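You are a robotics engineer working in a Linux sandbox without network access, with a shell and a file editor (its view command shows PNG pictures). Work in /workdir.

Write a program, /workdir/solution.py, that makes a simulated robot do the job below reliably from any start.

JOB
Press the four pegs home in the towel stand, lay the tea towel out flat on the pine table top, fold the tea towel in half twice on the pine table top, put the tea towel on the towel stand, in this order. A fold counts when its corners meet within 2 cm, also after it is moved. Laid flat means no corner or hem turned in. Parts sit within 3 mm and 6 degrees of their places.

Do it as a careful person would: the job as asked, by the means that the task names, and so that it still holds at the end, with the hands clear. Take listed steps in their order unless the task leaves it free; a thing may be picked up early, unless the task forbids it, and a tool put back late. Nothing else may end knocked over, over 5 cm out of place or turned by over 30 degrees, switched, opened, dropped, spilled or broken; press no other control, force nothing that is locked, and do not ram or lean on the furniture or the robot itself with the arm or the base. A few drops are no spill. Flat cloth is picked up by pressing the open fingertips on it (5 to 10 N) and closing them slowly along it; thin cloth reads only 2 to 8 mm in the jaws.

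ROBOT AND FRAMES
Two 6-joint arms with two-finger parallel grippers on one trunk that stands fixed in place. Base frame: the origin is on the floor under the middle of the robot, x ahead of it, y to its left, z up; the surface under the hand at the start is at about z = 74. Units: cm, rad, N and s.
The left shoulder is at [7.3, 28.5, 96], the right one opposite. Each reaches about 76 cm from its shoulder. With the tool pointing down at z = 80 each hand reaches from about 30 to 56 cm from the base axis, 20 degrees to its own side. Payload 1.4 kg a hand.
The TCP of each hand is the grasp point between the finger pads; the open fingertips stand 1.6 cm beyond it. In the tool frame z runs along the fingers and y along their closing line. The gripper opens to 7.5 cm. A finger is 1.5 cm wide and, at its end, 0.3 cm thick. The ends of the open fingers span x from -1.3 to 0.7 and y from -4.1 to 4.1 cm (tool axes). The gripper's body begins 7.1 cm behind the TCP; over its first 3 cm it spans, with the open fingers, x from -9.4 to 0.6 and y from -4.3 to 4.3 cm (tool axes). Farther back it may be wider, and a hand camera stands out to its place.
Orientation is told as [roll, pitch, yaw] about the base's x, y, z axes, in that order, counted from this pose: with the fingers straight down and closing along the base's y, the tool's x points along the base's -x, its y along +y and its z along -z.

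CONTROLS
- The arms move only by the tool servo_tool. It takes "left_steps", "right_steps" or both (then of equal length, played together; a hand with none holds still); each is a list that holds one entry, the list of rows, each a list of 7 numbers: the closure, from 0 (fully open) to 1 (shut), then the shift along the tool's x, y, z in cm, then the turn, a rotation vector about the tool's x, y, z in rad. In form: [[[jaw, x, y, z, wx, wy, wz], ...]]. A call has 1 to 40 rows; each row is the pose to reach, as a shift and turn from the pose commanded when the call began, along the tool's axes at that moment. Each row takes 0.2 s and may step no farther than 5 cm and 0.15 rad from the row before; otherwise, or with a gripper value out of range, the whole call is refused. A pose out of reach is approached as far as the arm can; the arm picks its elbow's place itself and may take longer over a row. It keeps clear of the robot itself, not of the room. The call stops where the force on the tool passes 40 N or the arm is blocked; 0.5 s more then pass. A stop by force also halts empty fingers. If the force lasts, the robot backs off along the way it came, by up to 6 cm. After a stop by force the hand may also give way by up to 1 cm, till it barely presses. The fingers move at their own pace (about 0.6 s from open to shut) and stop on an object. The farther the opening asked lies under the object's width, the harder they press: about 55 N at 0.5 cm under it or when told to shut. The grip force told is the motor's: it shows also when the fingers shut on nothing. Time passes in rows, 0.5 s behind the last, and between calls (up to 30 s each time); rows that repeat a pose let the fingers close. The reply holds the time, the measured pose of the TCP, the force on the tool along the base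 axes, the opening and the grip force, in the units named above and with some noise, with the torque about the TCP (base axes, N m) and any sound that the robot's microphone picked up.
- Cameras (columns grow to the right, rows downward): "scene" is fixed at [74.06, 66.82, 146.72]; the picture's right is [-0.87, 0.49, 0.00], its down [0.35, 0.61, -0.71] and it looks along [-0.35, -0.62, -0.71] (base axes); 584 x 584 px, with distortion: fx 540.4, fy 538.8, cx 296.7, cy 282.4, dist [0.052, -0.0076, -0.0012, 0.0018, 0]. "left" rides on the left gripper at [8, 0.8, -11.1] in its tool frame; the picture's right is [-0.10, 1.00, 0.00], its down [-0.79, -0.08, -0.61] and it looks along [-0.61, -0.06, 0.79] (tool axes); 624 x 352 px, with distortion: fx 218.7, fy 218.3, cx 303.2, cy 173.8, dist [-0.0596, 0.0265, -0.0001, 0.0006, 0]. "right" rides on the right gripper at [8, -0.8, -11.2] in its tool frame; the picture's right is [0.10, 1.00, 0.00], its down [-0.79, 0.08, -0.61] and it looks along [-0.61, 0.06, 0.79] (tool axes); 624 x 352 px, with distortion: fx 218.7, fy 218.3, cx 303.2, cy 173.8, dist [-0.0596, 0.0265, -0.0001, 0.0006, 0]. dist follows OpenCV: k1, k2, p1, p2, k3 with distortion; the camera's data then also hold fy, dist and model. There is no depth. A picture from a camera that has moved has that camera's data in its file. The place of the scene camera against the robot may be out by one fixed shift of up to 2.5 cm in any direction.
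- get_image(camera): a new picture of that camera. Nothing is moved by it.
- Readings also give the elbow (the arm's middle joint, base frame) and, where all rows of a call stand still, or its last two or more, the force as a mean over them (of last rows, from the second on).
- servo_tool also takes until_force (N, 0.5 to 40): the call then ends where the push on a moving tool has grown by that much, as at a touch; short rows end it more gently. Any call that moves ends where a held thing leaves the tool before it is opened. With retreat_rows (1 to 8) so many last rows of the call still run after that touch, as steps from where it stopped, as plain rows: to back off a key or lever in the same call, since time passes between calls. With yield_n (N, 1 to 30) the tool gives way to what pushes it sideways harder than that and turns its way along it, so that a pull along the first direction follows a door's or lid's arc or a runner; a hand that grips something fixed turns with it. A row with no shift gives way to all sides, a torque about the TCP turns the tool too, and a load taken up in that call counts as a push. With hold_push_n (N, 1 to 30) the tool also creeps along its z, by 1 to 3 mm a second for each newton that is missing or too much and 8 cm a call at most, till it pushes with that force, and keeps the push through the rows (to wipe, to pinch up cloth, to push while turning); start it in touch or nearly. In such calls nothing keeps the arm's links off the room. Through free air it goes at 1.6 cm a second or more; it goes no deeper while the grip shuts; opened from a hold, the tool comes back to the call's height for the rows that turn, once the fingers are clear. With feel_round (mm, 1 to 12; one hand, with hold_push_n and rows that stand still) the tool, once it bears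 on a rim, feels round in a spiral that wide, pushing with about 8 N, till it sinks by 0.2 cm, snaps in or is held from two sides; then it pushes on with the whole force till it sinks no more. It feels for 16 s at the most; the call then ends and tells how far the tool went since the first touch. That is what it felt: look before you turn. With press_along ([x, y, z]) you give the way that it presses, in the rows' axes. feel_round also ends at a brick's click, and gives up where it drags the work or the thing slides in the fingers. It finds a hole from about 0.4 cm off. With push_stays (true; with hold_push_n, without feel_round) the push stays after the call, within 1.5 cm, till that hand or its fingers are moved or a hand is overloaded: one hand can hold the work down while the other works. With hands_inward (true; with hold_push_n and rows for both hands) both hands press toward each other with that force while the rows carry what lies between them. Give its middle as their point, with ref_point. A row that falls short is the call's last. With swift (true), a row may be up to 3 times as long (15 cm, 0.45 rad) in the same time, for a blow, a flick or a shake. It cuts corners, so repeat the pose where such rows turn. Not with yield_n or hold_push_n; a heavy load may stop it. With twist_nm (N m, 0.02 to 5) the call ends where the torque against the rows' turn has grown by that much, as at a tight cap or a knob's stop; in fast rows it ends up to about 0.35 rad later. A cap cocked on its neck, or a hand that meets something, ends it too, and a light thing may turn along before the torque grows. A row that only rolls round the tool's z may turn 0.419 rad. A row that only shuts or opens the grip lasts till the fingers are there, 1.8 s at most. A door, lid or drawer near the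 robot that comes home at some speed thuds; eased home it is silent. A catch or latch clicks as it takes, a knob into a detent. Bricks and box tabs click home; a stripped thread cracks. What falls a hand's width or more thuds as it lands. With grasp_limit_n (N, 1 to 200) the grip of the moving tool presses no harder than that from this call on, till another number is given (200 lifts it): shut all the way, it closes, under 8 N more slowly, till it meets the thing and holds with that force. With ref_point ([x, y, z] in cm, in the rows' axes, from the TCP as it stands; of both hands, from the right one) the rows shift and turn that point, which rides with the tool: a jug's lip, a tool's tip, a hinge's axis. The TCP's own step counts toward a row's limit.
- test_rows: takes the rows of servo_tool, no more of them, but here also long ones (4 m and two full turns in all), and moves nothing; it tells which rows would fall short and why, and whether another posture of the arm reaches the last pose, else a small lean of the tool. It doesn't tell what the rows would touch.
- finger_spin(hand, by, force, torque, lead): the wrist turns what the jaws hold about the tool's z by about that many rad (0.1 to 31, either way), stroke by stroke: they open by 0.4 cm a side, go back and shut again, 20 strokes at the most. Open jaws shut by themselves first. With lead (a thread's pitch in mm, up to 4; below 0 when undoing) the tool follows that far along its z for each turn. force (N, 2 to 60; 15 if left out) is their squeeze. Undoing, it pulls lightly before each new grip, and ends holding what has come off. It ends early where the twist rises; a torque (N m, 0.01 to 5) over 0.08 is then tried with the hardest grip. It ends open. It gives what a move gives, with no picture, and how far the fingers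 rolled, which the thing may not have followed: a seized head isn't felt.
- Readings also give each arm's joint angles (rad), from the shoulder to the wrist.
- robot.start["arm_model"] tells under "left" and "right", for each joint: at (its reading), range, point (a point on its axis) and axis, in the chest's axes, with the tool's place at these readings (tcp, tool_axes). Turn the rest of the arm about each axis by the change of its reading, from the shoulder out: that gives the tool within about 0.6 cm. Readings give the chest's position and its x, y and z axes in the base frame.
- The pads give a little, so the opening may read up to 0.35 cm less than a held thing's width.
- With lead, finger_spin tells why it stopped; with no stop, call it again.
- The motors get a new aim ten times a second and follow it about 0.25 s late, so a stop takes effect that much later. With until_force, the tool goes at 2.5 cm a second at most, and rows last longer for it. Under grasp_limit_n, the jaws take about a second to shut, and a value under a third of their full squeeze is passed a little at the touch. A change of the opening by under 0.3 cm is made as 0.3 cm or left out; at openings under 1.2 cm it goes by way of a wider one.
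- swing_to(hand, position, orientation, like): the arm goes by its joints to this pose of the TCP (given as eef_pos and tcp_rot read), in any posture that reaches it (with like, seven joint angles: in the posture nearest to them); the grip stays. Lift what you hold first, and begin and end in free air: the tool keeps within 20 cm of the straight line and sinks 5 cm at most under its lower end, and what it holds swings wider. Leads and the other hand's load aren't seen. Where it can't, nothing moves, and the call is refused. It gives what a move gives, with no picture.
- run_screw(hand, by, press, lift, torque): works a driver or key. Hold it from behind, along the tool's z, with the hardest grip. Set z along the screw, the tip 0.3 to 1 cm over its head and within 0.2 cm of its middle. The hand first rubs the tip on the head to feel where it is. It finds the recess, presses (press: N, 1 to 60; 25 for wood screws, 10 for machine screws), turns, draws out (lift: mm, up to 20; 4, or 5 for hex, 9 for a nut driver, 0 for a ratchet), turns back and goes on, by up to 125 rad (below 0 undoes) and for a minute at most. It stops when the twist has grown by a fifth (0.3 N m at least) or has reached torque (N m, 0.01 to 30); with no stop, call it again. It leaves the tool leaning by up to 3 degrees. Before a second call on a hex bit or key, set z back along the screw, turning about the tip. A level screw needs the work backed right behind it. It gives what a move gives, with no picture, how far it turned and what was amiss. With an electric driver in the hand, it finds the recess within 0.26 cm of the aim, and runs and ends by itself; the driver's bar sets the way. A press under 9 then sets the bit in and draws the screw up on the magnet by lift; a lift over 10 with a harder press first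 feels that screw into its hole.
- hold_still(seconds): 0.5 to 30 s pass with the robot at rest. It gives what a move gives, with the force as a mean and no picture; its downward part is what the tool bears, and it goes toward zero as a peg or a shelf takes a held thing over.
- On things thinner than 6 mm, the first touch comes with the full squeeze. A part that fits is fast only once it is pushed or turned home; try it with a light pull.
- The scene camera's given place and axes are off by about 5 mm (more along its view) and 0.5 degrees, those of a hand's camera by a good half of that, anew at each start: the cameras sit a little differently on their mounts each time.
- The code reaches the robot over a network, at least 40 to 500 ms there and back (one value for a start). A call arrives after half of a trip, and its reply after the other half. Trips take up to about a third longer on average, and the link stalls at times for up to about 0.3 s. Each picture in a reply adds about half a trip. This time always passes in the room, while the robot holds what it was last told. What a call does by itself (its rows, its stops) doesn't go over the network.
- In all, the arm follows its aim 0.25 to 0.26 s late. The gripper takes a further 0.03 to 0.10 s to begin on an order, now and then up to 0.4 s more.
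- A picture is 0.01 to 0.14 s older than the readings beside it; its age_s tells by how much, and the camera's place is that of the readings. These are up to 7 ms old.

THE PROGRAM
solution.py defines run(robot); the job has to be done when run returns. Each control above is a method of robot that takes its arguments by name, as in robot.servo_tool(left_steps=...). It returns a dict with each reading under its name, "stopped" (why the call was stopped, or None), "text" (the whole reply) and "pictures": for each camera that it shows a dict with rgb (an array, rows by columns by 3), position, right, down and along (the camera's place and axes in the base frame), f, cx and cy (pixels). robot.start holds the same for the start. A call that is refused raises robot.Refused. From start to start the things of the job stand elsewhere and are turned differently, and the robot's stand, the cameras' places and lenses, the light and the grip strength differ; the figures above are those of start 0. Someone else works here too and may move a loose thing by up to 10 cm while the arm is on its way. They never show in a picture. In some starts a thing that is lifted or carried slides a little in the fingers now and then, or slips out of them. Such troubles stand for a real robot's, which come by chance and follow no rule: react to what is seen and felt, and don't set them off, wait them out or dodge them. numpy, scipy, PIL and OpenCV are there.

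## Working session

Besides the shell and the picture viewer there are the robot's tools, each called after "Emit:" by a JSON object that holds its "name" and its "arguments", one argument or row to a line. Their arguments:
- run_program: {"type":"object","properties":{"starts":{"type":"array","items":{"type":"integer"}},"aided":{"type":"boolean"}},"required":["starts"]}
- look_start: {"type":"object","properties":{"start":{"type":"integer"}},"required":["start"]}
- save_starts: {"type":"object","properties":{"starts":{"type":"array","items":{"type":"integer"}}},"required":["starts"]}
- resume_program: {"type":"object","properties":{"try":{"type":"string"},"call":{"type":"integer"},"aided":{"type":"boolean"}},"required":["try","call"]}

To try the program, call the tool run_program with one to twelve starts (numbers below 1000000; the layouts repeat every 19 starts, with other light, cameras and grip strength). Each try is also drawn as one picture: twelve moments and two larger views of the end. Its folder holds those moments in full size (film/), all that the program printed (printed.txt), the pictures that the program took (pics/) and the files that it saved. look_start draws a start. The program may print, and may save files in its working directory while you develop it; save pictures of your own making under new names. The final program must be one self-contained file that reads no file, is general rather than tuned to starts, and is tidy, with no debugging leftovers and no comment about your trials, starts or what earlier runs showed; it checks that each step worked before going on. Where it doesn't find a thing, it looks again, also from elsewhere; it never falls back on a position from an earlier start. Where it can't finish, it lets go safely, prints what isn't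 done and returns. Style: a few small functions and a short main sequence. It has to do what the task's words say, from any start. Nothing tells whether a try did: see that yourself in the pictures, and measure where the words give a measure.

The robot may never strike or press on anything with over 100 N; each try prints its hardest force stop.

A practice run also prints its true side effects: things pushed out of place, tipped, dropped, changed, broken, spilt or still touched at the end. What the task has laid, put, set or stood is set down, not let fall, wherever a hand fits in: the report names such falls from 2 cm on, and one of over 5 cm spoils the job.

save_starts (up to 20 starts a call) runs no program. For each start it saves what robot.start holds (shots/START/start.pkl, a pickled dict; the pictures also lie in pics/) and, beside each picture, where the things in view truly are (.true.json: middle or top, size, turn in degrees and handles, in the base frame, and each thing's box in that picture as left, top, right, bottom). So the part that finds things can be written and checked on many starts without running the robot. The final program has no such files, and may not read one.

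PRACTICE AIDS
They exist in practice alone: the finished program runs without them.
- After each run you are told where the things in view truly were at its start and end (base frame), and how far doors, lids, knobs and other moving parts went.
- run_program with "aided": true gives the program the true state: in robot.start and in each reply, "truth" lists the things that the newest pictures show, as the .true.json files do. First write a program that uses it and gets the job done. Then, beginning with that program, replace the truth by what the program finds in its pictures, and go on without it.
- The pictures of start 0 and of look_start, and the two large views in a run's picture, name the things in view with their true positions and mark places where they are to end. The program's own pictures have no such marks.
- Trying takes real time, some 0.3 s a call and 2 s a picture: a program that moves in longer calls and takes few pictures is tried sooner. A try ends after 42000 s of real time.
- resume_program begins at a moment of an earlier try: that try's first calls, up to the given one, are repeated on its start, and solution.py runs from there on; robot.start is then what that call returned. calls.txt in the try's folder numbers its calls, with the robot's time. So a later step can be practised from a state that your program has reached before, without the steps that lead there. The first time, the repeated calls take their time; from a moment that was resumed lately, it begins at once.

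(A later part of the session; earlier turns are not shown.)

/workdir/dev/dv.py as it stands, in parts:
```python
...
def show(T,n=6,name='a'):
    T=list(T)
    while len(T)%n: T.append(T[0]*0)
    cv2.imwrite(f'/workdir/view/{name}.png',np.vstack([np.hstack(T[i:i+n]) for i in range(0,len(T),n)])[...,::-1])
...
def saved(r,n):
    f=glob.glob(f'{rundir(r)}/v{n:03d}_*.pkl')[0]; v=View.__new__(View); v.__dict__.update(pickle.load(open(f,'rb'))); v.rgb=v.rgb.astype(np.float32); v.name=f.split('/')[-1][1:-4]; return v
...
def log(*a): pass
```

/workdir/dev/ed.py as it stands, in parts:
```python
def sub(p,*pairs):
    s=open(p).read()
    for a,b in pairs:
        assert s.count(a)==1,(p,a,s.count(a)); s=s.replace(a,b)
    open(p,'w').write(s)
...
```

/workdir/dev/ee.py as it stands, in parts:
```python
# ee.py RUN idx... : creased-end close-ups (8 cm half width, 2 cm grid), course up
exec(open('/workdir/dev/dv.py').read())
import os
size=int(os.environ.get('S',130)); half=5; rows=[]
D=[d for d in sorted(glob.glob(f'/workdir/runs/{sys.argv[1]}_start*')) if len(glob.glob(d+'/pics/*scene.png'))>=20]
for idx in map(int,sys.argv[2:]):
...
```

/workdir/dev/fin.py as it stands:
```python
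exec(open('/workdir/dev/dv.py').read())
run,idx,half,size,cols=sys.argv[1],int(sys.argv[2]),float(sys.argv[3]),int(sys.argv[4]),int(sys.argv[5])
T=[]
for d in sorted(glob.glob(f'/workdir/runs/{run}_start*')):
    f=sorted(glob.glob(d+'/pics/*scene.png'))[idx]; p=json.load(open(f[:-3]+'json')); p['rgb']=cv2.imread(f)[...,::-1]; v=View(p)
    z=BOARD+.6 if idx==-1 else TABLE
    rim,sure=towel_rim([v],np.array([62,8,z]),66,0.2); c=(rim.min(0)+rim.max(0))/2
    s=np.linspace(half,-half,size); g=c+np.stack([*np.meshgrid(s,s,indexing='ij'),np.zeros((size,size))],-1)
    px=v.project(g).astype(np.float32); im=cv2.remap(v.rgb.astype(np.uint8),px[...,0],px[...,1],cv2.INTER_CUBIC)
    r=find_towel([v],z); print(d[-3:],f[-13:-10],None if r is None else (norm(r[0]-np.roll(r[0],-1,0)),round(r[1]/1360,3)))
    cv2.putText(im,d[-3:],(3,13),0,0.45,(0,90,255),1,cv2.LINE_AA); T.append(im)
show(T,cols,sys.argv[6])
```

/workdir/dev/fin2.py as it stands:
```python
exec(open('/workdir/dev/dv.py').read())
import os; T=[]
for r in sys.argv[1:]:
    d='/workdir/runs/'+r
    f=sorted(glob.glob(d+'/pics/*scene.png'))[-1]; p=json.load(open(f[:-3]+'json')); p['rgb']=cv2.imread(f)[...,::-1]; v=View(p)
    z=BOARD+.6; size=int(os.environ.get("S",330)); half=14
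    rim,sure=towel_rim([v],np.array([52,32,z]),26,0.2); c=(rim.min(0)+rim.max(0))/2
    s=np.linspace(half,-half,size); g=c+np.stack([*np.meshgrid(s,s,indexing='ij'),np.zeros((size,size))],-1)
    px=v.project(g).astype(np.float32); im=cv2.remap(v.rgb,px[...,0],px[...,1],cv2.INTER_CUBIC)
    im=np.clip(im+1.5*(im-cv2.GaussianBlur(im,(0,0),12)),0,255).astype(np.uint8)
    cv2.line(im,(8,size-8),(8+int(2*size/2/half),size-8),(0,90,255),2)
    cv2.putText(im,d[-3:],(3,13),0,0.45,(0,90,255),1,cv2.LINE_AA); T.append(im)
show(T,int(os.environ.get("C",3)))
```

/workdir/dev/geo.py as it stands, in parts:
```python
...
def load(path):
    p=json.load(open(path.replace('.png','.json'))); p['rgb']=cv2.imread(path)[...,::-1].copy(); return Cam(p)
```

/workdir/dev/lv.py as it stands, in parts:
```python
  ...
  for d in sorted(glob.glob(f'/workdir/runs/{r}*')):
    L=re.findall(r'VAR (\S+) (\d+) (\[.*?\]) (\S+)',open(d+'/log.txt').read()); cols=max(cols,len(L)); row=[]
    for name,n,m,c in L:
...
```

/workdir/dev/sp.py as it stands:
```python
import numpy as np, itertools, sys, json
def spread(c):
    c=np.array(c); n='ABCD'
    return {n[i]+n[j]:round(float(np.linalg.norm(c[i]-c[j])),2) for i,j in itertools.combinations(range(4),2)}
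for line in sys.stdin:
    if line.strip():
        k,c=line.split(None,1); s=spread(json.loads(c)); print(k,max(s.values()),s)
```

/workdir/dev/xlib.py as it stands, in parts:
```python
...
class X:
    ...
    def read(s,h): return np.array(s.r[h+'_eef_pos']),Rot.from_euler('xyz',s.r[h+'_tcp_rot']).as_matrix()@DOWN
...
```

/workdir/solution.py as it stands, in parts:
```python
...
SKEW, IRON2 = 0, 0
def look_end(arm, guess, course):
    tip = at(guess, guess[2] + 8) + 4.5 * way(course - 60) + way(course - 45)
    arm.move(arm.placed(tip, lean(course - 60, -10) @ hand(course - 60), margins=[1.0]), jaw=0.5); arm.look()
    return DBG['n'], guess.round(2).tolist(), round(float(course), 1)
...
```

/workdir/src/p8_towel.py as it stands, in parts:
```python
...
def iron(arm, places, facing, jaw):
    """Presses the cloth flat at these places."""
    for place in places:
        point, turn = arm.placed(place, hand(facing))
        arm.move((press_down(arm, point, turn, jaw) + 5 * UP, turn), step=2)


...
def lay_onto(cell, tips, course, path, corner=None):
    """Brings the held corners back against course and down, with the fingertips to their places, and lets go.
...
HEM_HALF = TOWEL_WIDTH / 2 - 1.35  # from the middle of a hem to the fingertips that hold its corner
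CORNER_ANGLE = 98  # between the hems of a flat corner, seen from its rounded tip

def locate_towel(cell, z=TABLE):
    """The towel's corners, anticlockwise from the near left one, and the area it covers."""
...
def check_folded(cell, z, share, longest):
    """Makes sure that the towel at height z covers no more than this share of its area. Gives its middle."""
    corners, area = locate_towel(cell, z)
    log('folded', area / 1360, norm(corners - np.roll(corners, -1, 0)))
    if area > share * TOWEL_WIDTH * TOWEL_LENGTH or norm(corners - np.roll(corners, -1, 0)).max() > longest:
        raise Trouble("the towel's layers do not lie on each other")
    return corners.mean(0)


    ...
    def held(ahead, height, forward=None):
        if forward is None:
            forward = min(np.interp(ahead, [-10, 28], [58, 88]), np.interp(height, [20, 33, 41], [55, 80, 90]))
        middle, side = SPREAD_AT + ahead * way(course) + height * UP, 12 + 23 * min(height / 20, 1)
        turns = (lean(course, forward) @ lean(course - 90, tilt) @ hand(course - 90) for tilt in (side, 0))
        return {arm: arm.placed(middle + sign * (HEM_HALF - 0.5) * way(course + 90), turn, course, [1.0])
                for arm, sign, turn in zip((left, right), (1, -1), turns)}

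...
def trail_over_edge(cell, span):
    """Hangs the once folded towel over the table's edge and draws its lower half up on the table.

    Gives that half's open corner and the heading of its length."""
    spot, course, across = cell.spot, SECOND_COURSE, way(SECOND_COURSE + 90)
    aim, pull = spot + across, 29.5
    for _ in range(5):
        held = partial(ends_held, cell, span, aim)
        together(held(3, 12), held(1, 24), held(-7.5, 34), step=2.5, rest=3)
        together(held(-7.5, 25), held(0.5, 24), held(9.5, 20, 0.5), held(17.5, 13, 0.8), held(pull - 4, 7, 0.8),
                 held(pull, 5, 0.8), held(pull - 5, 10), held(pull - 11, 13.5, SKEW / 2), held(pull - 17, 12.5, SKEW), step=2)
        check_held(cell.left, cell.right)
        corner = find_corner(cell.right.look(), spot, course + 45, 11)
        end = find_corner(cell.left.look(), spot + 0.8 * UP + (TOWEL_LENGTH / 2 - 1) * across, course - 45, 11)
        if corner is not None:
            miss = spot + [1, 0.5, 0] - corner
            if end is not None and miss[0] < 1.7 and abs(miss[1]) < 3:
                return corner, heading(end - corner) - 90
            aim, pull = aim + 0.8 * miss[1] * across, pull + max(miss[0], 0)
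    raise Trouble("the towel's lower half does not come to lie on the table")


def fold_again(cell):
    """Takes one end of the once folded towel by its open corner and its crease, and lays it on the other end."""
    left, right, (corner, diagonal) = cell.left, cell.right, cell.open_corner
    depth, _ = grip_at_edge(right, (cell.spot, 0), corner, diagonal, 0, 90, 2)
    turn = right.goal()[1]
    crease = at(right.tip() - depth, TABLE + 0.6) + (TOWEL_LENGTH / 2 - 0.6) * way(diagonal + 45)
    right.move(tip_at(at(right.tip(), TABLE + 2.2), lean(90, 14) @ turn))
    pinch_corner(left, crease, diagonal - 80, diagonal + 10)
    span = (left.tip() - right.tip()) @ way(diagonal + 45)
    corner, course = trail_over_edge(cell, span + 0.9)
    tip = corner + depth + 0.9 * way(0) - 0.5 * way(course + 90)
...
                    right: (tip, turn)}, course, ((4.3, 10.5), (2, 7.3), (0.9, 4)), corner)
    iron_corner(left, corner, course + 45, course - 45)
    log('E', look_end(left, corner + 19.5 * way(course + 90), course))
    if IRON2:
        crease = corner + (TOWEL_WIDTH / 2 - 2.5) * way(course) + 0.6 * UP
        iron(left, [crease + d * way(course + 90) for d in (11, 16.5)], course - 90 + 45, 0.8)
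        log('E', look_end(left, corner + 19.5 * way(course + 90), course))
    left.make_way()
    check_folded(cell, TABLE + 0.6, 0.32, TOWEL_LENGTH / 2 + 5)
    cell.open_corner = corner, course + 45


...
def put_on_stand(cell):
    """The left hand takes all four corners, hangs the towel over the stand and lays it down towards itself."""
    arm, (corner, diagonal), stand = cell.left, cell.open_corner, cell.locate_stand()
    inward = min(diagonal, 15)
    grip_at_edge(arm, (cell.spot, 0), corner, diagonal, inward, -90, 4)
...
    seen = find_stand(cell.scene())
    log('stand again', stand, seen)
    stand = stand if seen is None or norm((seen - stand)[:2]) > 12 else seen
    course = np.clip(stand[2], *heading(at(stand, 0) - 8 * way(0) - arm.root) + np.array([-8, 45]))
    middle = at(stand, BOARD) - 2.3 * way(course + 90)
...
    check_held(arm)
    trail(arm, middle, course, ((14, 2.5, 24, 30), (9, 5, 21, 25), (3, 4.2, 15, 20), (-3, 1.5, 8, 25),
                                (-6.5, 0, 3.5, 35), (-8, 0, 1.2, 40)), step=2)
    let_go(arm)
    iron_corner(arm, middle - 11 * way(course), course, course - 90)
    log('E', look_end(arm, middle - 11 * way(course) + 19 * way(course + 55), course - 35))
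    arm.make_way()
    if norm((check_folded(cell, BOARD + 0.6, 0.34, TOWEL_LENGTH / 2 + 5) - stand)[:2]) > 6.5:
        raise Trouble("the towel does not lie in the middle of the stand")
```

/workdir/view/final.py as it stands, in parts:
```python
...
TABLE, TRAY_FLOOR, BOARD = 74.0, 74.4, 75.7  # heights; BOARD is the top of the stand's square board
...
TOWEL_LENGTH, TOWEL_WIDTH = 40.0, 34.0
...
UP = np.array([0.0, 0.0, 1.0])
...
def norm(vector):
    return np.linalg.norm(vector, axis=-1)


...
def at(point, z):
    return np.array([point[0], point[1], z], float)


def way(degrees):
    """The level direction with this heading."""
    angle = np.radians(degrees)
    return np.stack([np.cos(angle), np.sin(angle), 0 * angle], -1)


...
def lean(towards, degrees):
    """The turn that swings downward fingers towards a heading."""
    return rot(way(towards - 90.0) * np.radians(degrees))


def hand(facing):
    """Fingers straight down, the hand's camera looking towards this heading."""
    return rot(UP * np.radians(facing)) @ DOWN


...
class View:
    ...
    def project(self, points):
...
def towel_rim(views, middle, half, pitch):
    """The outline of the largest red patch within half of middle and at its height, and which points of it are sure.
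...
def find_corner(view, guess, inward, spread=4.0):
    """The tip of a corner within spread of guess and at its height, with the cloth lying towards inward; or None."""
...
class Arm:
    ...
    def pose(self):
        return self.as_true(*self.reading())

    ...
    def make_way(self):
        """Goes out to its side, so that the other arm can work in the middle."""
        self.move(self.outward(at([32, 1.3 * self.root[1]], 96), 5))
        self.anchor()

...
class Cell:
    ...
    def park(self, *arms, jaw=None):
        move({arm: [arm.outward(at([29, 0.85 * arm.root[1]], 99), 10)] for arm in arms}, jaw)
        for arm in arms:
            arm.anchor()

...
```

```bash
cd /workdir
cat > dev/e2.py <<'E'
# e2.py RUN: hand-camera close-ups of the creased ends (table | ironed | stand), bar = 2 cm
exec(open('/workdir/dev/dv.py').read())
import re,os
size=int(os.environ.get('S',120)); half=5; cols=[]
for d in sorted(glob.glob(f'/workdir/runs/{sys.argv[1]}_start*')):
    t=open(d+'/log.txt').read(); L=re.findall(r' E \((\d+), (\[.*?\]), (\S+)\)',t); var=re.findall(r'VARIANT \d+ (.*)',t)
    if len(L)<2: continue
    col=[]
    for n,g,a in L:
        v=saved(d.split('/')[-1],int(n)); a=float(a); g=np.array(eval(g)); g[2]=(BOARD if g[2]>75.5 else TABLE)+.5
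        rim,_=towel_rim([v],g,9,0.1); c=g if not len(rim) else rim[(rim@way(a+135)).argmax()]-2.2*way(a+135)
        s=np.linspace(half,-half,size); G=c+s[:,None,None]*way(a)+s[None,:,None]*way(a+90)
        px=v.project(G).astype(np.float32); im=cv2.remap(v.rgb,px[...,0],px[...,1],cv2.INTER_CUBIC)
        im=np.clip(im+1.5*(im-cv2.GaussianBlur(im,(0,0),size/12)),0,255).astype(np.uint8)
        cv2.line(im,(4,size-4),(4+int(size/half),size-4),(0,90,255),2)
        cv2.putText(im,d[-3:]+' '+''.join(var),(3,12),0,0.4,(0,90,255),1,cv2.LINE_AA); col.append(im)
    if len(col)==2: col.insert(1,col[0]*0)
    cols.append(col)
show([c[i] for i in range(3) for c in cols if i!=1 or any(k[1].any() for k in cols)],len(cols))
E
python3 dev/e2.py 130; grep -h "RETRY\|GAVE\|landed\|!!" runs/130_start249/log.txt | grep -v snap | cut -c1-170 | head -24; echo; grep -h "RETRY\|GAVE\|change\|lifted\|DONE\|!!" runs/130_start252/log.txt | cut -c1-200 | tail -32; grep -h "folded\|stand again" runs/130_start251/log.txt
```

```text
 742.3 c531 p133 RETRY fold the towel's lower half does not come to lie straight
 933.5 c676 p163 RETRY scoop 0.0
1355.2 c1012 p247 RETRY scoop 0.0
1422.9 c1074 p262 RETRY scoop 0.0
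1656.1 c1249 p306 GAVE UP the towel does not come to lie flat

  85.3 c66 p19   !! servo_tool snap None
  89.6 c69 p19 DONE [true [56.6, 50.0, 78.4] tilt 1 inhand [0.6, -0.5, 6.6] tohole [-0.05, 0.03]]
 142.9 c113 p30   !! servo_tool snap None
 147.0 c116 p30 DONE [true [33.6, 41.2, 78.5] tilt 1 inhand [0.0, -0.5, 6.7] tohole [-0.03, 0.05]]
 191.6 c152 p39   !! servo_tool None stopped in row 2 (left hand): the held thing left the tool; the commanded pose is now the measured one
 193.6 c155 p40 RETRY the peg is not in the fingers
 207.8 c166 p42   changed [54.6, 21.4, 75.0] 0.03
 207.8 c166 p42   changed [48.6, 19.0, 75.0] 0.03
 207.8 c166 p42   changed [31.0, 55.8, 75.0] 0.02
 207.8 c166 p42   changed [42.6, 17.4, 75.0] 0.02
 266.4 c214 p54   !! servo_tool snap None
 270.7 c217 p54 DONE [true [65.1, 27.2, 78.3] tilt 1 inhand [0.6, -0.4, 6.7] tohole [0.13, -0.05]]
 292.5 c235 p59 RETRY the peg is not in the fingers
 305.3 c245 p61   changed [43.8, 17.4, 75.0] 0.02
 305.3 c245 p61   changed [65.8, 27.4, 75.0] 0.02
 305.3 c245 p61   changed [42.2, 25.0, 75.0] 0.02
 305.3 c245 p61   changed [43.8, 38.6, 75.0] 0.02
 325.7 c262 p65 RETRY the peg is not in the fingers
 338.5 c272 p67   changed [38.6, 47.8, 75.0] 0.02
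 338.5 c272 p67   changed [31.0, 42.2, 75.0] 0.02
 338.5 c272 p67   changed [64.6, 28.2, 75.0] 0.02
 338.5 c272 p67   changed [45.8, 47.0, 75.0] 0.02
 360.3 c290 p71 RETRY the peg is not in the fingers
 373.1 c300 p73   changed [65.0, 27.8, 75.0] 0.02
 373.1 c300 p73   changed [43.4, 18.2, 75.0] 0.02
 373.1 c300 p73   changed [50.6, 20.2, 75.0] 0.02
 373.1 c300 p73   changed [43.0, 24.6, 75.0] 0.02
 393.5 c317 p77 RETRY the peg is not in the fingers
 406.3 c325 p77 GAVE UP a peg could not be brought into its hole
 658.2 c479 p117 folded 0.38 [22.43, 21.91, 19.88, 33.8]
 780.4 c567 p141 folded 0.09 [21.61, 5.26, 19.79, 14.25]
 830.1 c609 p153 stand again [52.24, 24.64, -25.95] None
 876.4 c635 p160 folded 0.18 [24.22, 14.6, 7.88, 16.33]
```

View /workdir/view/a.png

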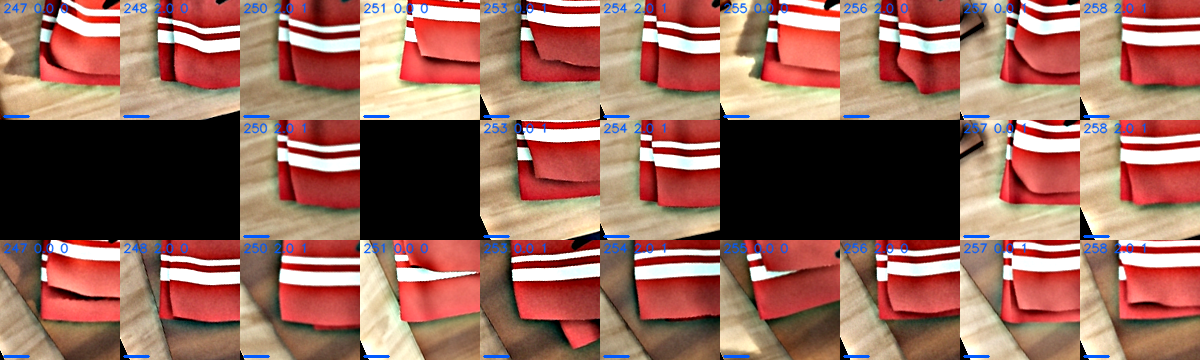

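```bash
cd /workdir; S=200 C=5 python3 dev/fin2.py 130_start248 130_start250 130_start254 130_start256 130_start258; cp view/a.png view/b.png; grep -v "peck\|fit\|press\|peg seen\|held\|DONE\|snap\|width" runs/130_start249/log.txt | sed -n '3,24p' | cut -c1-150; python3 - <<'E'
exec(open('/workdir/dev/dv.py').read())
T=[]
for n in range(112,134):
    v=saved('130_start249',n)
    if n in (120,121,122,123,124,125,132,133) or 0:
        im=cv2.resize(v.rgb.astype(np.uint8),(250,141) if v.rgb.shape[0]<400 else (141,141)); im=np.pad(im,((0,0),(0,250-im.shape[1]),(0,0))); cv2.putText(im,v.name,(3,12),0,0.4,(0,90,255),1); T.append(im)
show(T,4); a=cv2.imread('/workdir/view/a.png'); b=cv2.imread('/workdir/view/b.png'); cv2.imwrite('/workdir/view/a.png',np.vstack([b,a]))
E
```

```text
  27.4 c18 p6 calibration [49.85, 41.83, 8.08] [[-0.16, 0.2, 0.65], [-1.77, -1.44, 0.21], [2.04, -0.98, -5.95]] [0.42, 0.26, -0.91] 6.44 [4, 4, 4, 4, 
 319.9 c234 p59 room [29.16, -7.5, 74.0] [48.0, -45.25, 74.0]
 367.1 c269 p69 edge grip right 2.23 55.15 60
 454.6 c343 p88 edge grip left 3.09 -29.31 0
 556.4 c415 p106 edge grip right 2.0 64.63 60
 645.7 c490 p125 edge grip left 3.03 -20.58 0
 742.3 c531 p133 RETRY fold the towel's lower half does not come to lie straight
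 822.1 c579 p142 edge grip right 1.79 69.78 60
 917.9 c661 p161 edge grip left 2.69 -15.28 0
 933.5 c676 p163 RETRY scoop 0.0
 987.6 c724 p176 edge grip left 3.05 -17.88 0
1089.6 c798 p194 edge grip right 2.01 69.98 60
1160.8 c857 p210 edge grip left 1.82 -14.62 0
1251.4 c922 p226 edge grip right 2.02 73.93 60
1339.5 c997 p245 edge grip left 2.63 -10.16 0
1355.2 c1012 p247 RETRY scoop 0.0
1408.4 c1059 p260 edge grip left 1.19 -1.65 0
1422.9 c1074 p262 RETRY scoop 0.0
1439.7 c1088 p266 edge grip left 2.59 -1.92 0
1538.8 c1156 p283 edge grip right 2.3 80.15 60
1620.5 c1225 p302 edge grip left 2.83 2.68 0
1656.1 c1249 p306 GAVE UP the towel does not come to lie flat
```

View /workdir/view/a.png

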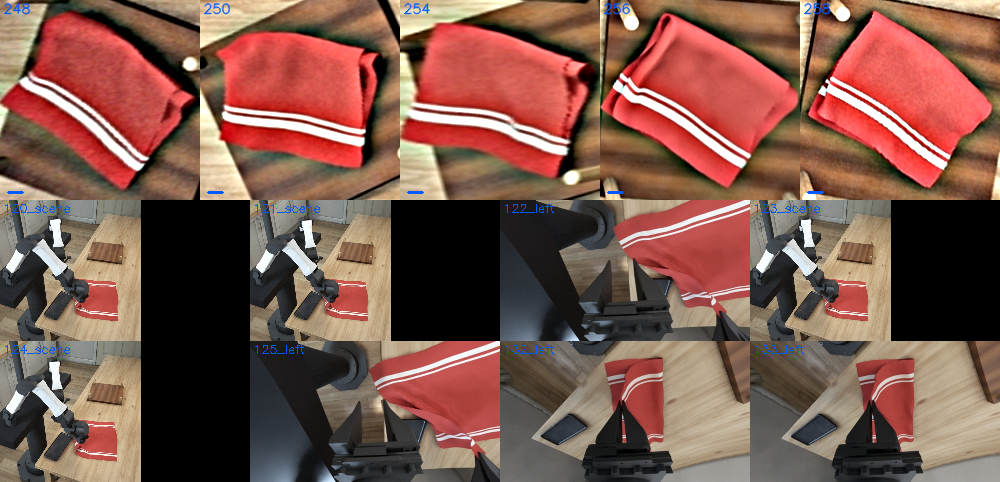

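```bash
cd /workdir; python3 - <<'E'
exec(open('/workdir/dev/dv.py').read())
for n in range(104,135):
    v=saved('130_start249',n); t=[x for x in v.truth if x['name']=='tea towel' and 'own_corners' in x]
    if 'scene' not in v.name: print(v.name,v.pose[0],v.width,t and np.array(t[0]['own_corners']).round(1).tolist())
v=saved('130_start249',133); print(find_corner(v,np.array([30.16,-7.5,74]),25,7),find_corner(v,np.array([30.16,-7.5,74]),25,14))
T=[cv2.resize(saved('130_start249',n).rgb.astype(np.uint8),(468,264)) for n in (125,128)]; show(T,2)
E
grep -c . runs/130_start249/data.jsonl; grep -h "edge grip left" runs/12[456]_start*/log.txt runs/130_start*/log.txt | awk '$9==0{printf "%s ",$7}' | tr ' ' '\n' | sort -n | awk '{a[NR]=$1} END{print NR,a[1],a[2],a[3],a[int(NR/2)],a[NR-12],a[NR-10],a[NR-8],a[NR-6],a[NR]}'
```

```text
106_right [ 53.01 -48.9   83.43] 3.8 [[45.4, -16.8, 74.1], [49.0, -47.3, 73.9], [85.6, -31.0, 74.1], [70.6, -0.5, 74.1]]
108_right [ 50.09 -45.61  78.35] 0.16 [[45.3, -16.8, 74.1], [50.0, -45.5, 78.4], [85.6, -31.0, 74.1], [70.6, -0.5, 74.1]]
113_left [31.01 -6.87 83.8 ] 3.8 [[29.7, -1.6, 74.9], [48.2, -21.4, 84.5], [75.4, -27.8, 74.1], [68.8, 5.2, 74.1]]
116_left [28.3  -7.44 83.6 ] 3.8 [[27.6, -1.8, 75.0], [48.2, -21.4, 84.5], [73.9, -26.5, 74.1], [66.4, 6.4, 74.1]]
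119_left [26.57 -7.8  83.72] 3.8 [[26.2, -2.1, 73.3], [48.2, -21.4, 84.5], [73.1, -25.7, 74.1], [64.9, 7.1, 74.1]]
122_left [28.42 -7.76 83.67] 3.8 [[26.8, -2.0, 73.5], [48.2, -21.4, 84.5], [73.1, -25.7, 74.1], [64.9, 7.1, 74.1]]
125_left [26.77 -7.8  83.69] 3.8 [[26.5, -2.5, 71.7], [48.2, -21.4, 84.5], [72.8, -25.3, 74.1], [64.1, 7.3, 74.1]]
127_left [30.32 -3.32 78.6 ] 0.24 [[30.5, -3.9, 77.7], [48.2, -21.3, 84.5], [72.6, -24.8, 74.1], [63.0, 7.7, 74.1]]
128_left [36.49  4.26 87.26] 0.24 [[37.2, 3.9, 86.3], [61.8, -5.3, 86.9], [60.7, -12.0, 74.1], [30.3, 1.8, 74.1]]
129_left [36.53  4.24 87.22] 0.24 [[37.2, 3.8, 86.3], [61.7, -5.5, 87.2], [59.0, -12.6, 74.1], [30.1, 4.0, 74.1]]
130_left [36.55  4.2  87.2 ] 0.24 [[37.3, 3.8, 86.3], [61.7, -5.6, 87.0], [59.3, -12.5, 74.1], [30.4, 4.4, 74.1]]
131_left [36.5   4.2  87.32] 0.24 [[37.2, 3.8, 86.4], [61.8, -5.6, 86.9], [59.2, -12.6, 74.1], [30.0, 4.0, 74.1]]
132_left [36.74  4.41 87.26] 0.24 [[37.5, 4.0, 86.3], [61.6, -5.7, 87.1], [59.1, -12.8, 74.1], [30.3, 4.2, 74.1]]
133_left [36.59  4.31 87.22] 0.24 [[37.3, 3.9, 86.3], [61.7, -5.6, 87.2], [59.3, -12.8, 74.1], [30.4, 4.4, 74.1]]
None [30.65  3.96 74.  ]
172
100 1.19 1.68 1.69 2.12 2.35 2.37 2.38 2.59 3.09
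```

View /workdir/view/a.png

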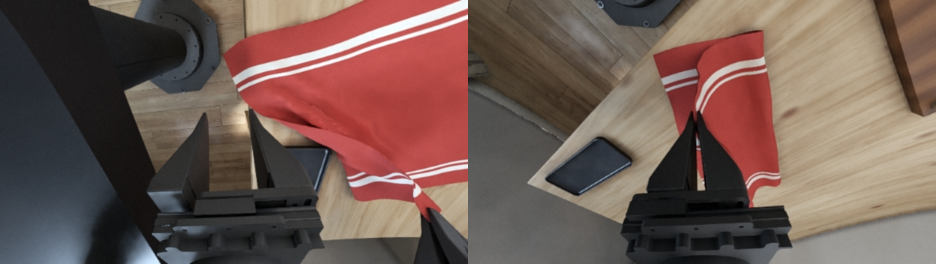

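```bash
cd /workdir; python3 - <<'E'
exec(open('/workdir/dev/dv.py').read())
T=[]
P=sorted(glob.glob('/workdir/runs/130_start251/v*_scene.pkl'))
for n in (6,141,160):
    v=saved('130_start251',n); im=v.rgb.astype(np.uint8).copy()
    for poly,c in ((np.array([[29.5,-7.5,74],[36,11,74],[68,0,74],[61.5,-19,74]]),(0,255,0)),):
        cv2.polylines(im,[v.project(poly).astype(np.int32)],True,c,2)
    T.append(cv2.resize(im,(290,290))); print(v.name,v.eye)
show(T,3)
import json
print(sorted({tuple(np.round(json.load(open(f))['position'],-1).astype(int).tolist()) for f in glob.glob('/workdir/runs/1[23]*/pics/000_scene.json')}))
E
```

```text
006_scene [ 37.55 -88.49 146.74]
141_scene [ 38.6  -87.63 145.4 ]
160_scene [ 38.6  -87.63 145.4 ]
[(40, -90, 150), (40, 80, 140), (40, 80, 150), (40, 80, 160), (40, 90, 150), (50, -70, 160), (50, 60, 170), (50, 70, 160), (50, 70, 170), (50, 80, 160), (50, 90, 140), (50, 100, 180), (60, -80, 140), (60, -80, 150), (60, -70, 150), (60, -70, 160), (60, -60, 170), (60, -50, 170), (60, 50, 170), (60, 60, 170), (60, 70, 160), (60, 100, 180), (60, 100, 190), (60, 110, 180), (70, -100, 170), (70, -90, 180), (70, -80, 140), (70, -80, 150), (70, -80, 190), (70, -70, 140), (70, -70, 150), (70, -60, 160), (70, 50, 170), (70, 60, 170), (70, 70, 160), (80, -80, 150), (80, -70, 140), (80, -70, 150), (80, -60, 150), (80, -60, 160), (80, 50, 160), (80, 50, 170), (80, 70, 160), (80, 70, 170), (90, -100, 170), (90, -90, 170), (90, -90, 180), (90, -70, 140), (90, -60, 140), (90, -50, 160), (90, 0, 170), (90, 20, 170), (90, 40, 160), (90, 40, 170), (90, 50, 160), (90, 50, 170), (90, 60, 150), (90, 60, 160), (90, 70, 150), (90, 70, 160), (90, 70, 200), (90, 80, 190), (90, 80, 200), (90, 100, 160), (100, 20, 170), (100, 60, 150), (100, 60, 200)]
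```

View /workdir/view/a.png

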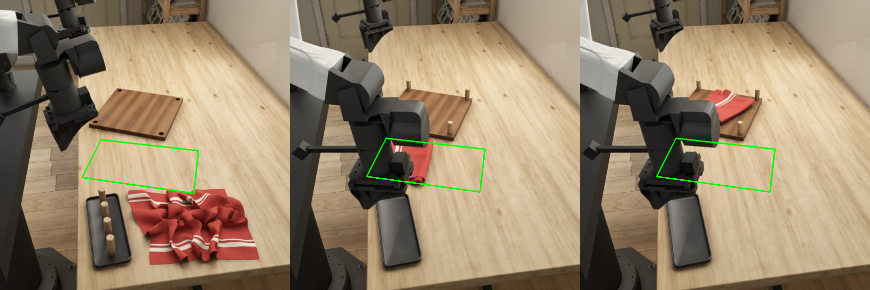

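```bash
cd /workdir; for d in runs/130_start*; do echo ${d: -3} $(grep '!!' $d/log.txt | grep -v snap | cut -c1-110 | head -3); done | grep '!!'; python3 - <<'E'
exec(open('dev/ed.py').read())
p='src/p8_towel.py'
sub(p,
("""held(pull, 5, 0.8), held(pull - 5, 10), held(pull - 11, 13.5, SKEW / 2), held(pull - 17, 12.5, SKEW), step=2)""",
 """held(pull, 5, 0.8), held(pull - 5, 10), held(pull - 11, 13.5, CREASE_LEAD / 2),
                 held(pull - 17, 12.5, CREASE_LEAD), step=2)"""),
("""    lay_onto(cell, {left: (tip + span * way(course + 90) - SKEW * way(course), lean(course - 35, 25) @ hand(course + 55)),
                    right: (tip, turn)}, course, ((4.3, 10.5), (2, 7.3), (0.9, 4)), corner)
""","""    creased_end = tip + span * way(course + 90) - CREASE_LEAD * way(course)
    lay_onto(cell, {left: (creased_end, lean(course - 35, 25) @ hand(course + 55)), right: (tip, turn)},
             course, ((4.3, 10.5), (2, 7.3), (0.9, 4)), corner)
"""),
("""    log('E', look_end(left, corner + 19.5 * way(course + 90), course))
    if IRON2:
        crease = corner + (TOWEL_WIDTH / 2 - 2.5) * way(course) + 0.6 * UP
        iron(left, [crease + d * way(course + 90) for d in (11, 16.5)], course - 90 + 45, 0.8)
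        log('E', look_end(left, corner + 19.5 * way(course + 90), course))
""",""),
("""    log('E', look_end(arm, middle - 11 * way(course) + 19 * way(course + 55), course - 35))
""",""),
("middle = at(stand, BOARD) - 2.3 * way(course + 90)","middle = at(stand, BOARD) - 2.9 * way(course + 90)"),
("""CORNER_ANGLE = 98""","""CREASE_LEAD = 2.2  # in the second fold, the hand on the creased end leads the other one by so much
CORNER_ANGLE = 98"""),
('''    """The left hand takes all four corners, hangs the towel over the stand and lays it down towards itself."""
''','''    """The left hand takes all four corners, hangs the towel over the stand and lays it down towards itself.

    It swerves to the left on the way down, which spreads the creased ends out."""
'''),
("""    corners, area = locate_towel(cell, z)
    log('folded', area / 1360, norm(corners - np.roll(corners, -1, 0)))
    if area > share * TOWEL_WIDTH * TOWEL_LENGTH or norm(corners - np.roll(corners, -1, 0)).max() > longest:
""","""    (corners, area), most = locate_towel(cell, z), share * TOWEL_WIDTH * TOWEL_LENGTH
    if area < 0.68 * most:  # an arm may hide a part of it
        cell.park(cell.left, cell.right)
        corners, area = locate_towel(cell, z)
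        cell.left.make_way()
        cell.right.make_way()
    log('folded', area / 1360, norm(corners - np.roll(corners, -1, 0)))
    if area > most or norm(corners - np.roll(corners, -1, 0)).max() > longest:
"""))
E
diff src_127/p8_towel.py src/p8_towel.py | grep '^>' | cut -c1-130; python3 dev/final.py; cp view/final.py solution.py; python3 -m py_compile solution.py; grep -n "SKEW\|IRON2\|look_end\|truth" solution.py; cp -r src src_131
```

```text
252 191.6 c152 p39 !! servo_tool None stopped in row 2 (left hand): the held thing left the tool; the commanded
254 775.8 c532 p131 !! servo_tool None stopped in row 4 (left hand): the held thing left the tool; the commande
255 584.7 c466 p116 !! right hand out of reach, approached as far as the arm can row 1 (row 1: the arm can't ta
> CREASE_LEAD = 2.2  # in the second fold, the hand on the creased end leads the other one by so much
>     (corners, area), most = locate_towel(cell, z), share * TOWEL_WIDTH * TOWEL_LENGTH
>     if area < 0.68 * most:  # an arm may hide a part of it
>         cell.park(cell.left, cell.right)
>         corners, area = locate_towel(cell, z)
>         cell.left.make_way()
>         cell.right.make_way()
>     if area > most or norm(corners - np.roll(corners, -1, 0)).max() > longest:
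>                  held(pull, 5, 0.8), held(pull - 5, 10), held(pull - 11, 13.5, CREASE_LEAD / 2),
>                  held(pull - 17, 12.5, CREASE_LEAD), step=2)
>     creased_end = tip + span * way(course + 90) - CREASE_LEAD * way(course)
>     lay_onto(cell, {left: (creased_end, lean(course - 35, 25) @ hand(course + 55)), right: (tip, turn)},
>              course, ((4.3, 10.5), (2, 7.3), (0.9, 4)), corner)
>     """Takes the held corners through places: how far ahead and left of middle, how high, how much leaning."""
>     arm.move(*(arm.placed(at(middle, BOARD + height) + ahead * way(course) + aside * way(course + 90),
>                           lean(course - 2 * aside, forward) @ hand(course - 2 * aside - 90))
>                for ahead, aside, height, forward in places), **options)
>     """The left hand takes all four corners, hangs the towel over the stand and lays it down towards itself.
> 
>     It swerves to the left on the way down, which spreads the creased ends out."""
>     trail(arm, arm.tip(), inward, ((2, 0, 3, 35), (6, 0, 10, 20), (12, 0, 30, 20)), step=2.5)
>     middle = at(stand, BOARD) - 2.9 * way(course + 90)
>     trail(arm, middle, course, ((14, 0, 33, 30), (15, 0, 27, 30)), step=2.5, rest=4)
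>     trail(arm, middle, course, ((14, 2.5, 24, 30), (9, 5, 21, 25), (3, 4.2, 15, 20), (-3, 1.5, 8, 25),
>                                 (-6.5, 0, 3.5, 35), (-8, 0, 1.2, 40)), step=2)
big find_miss 30
big shake_out 26
1539 lines ['log(']
```

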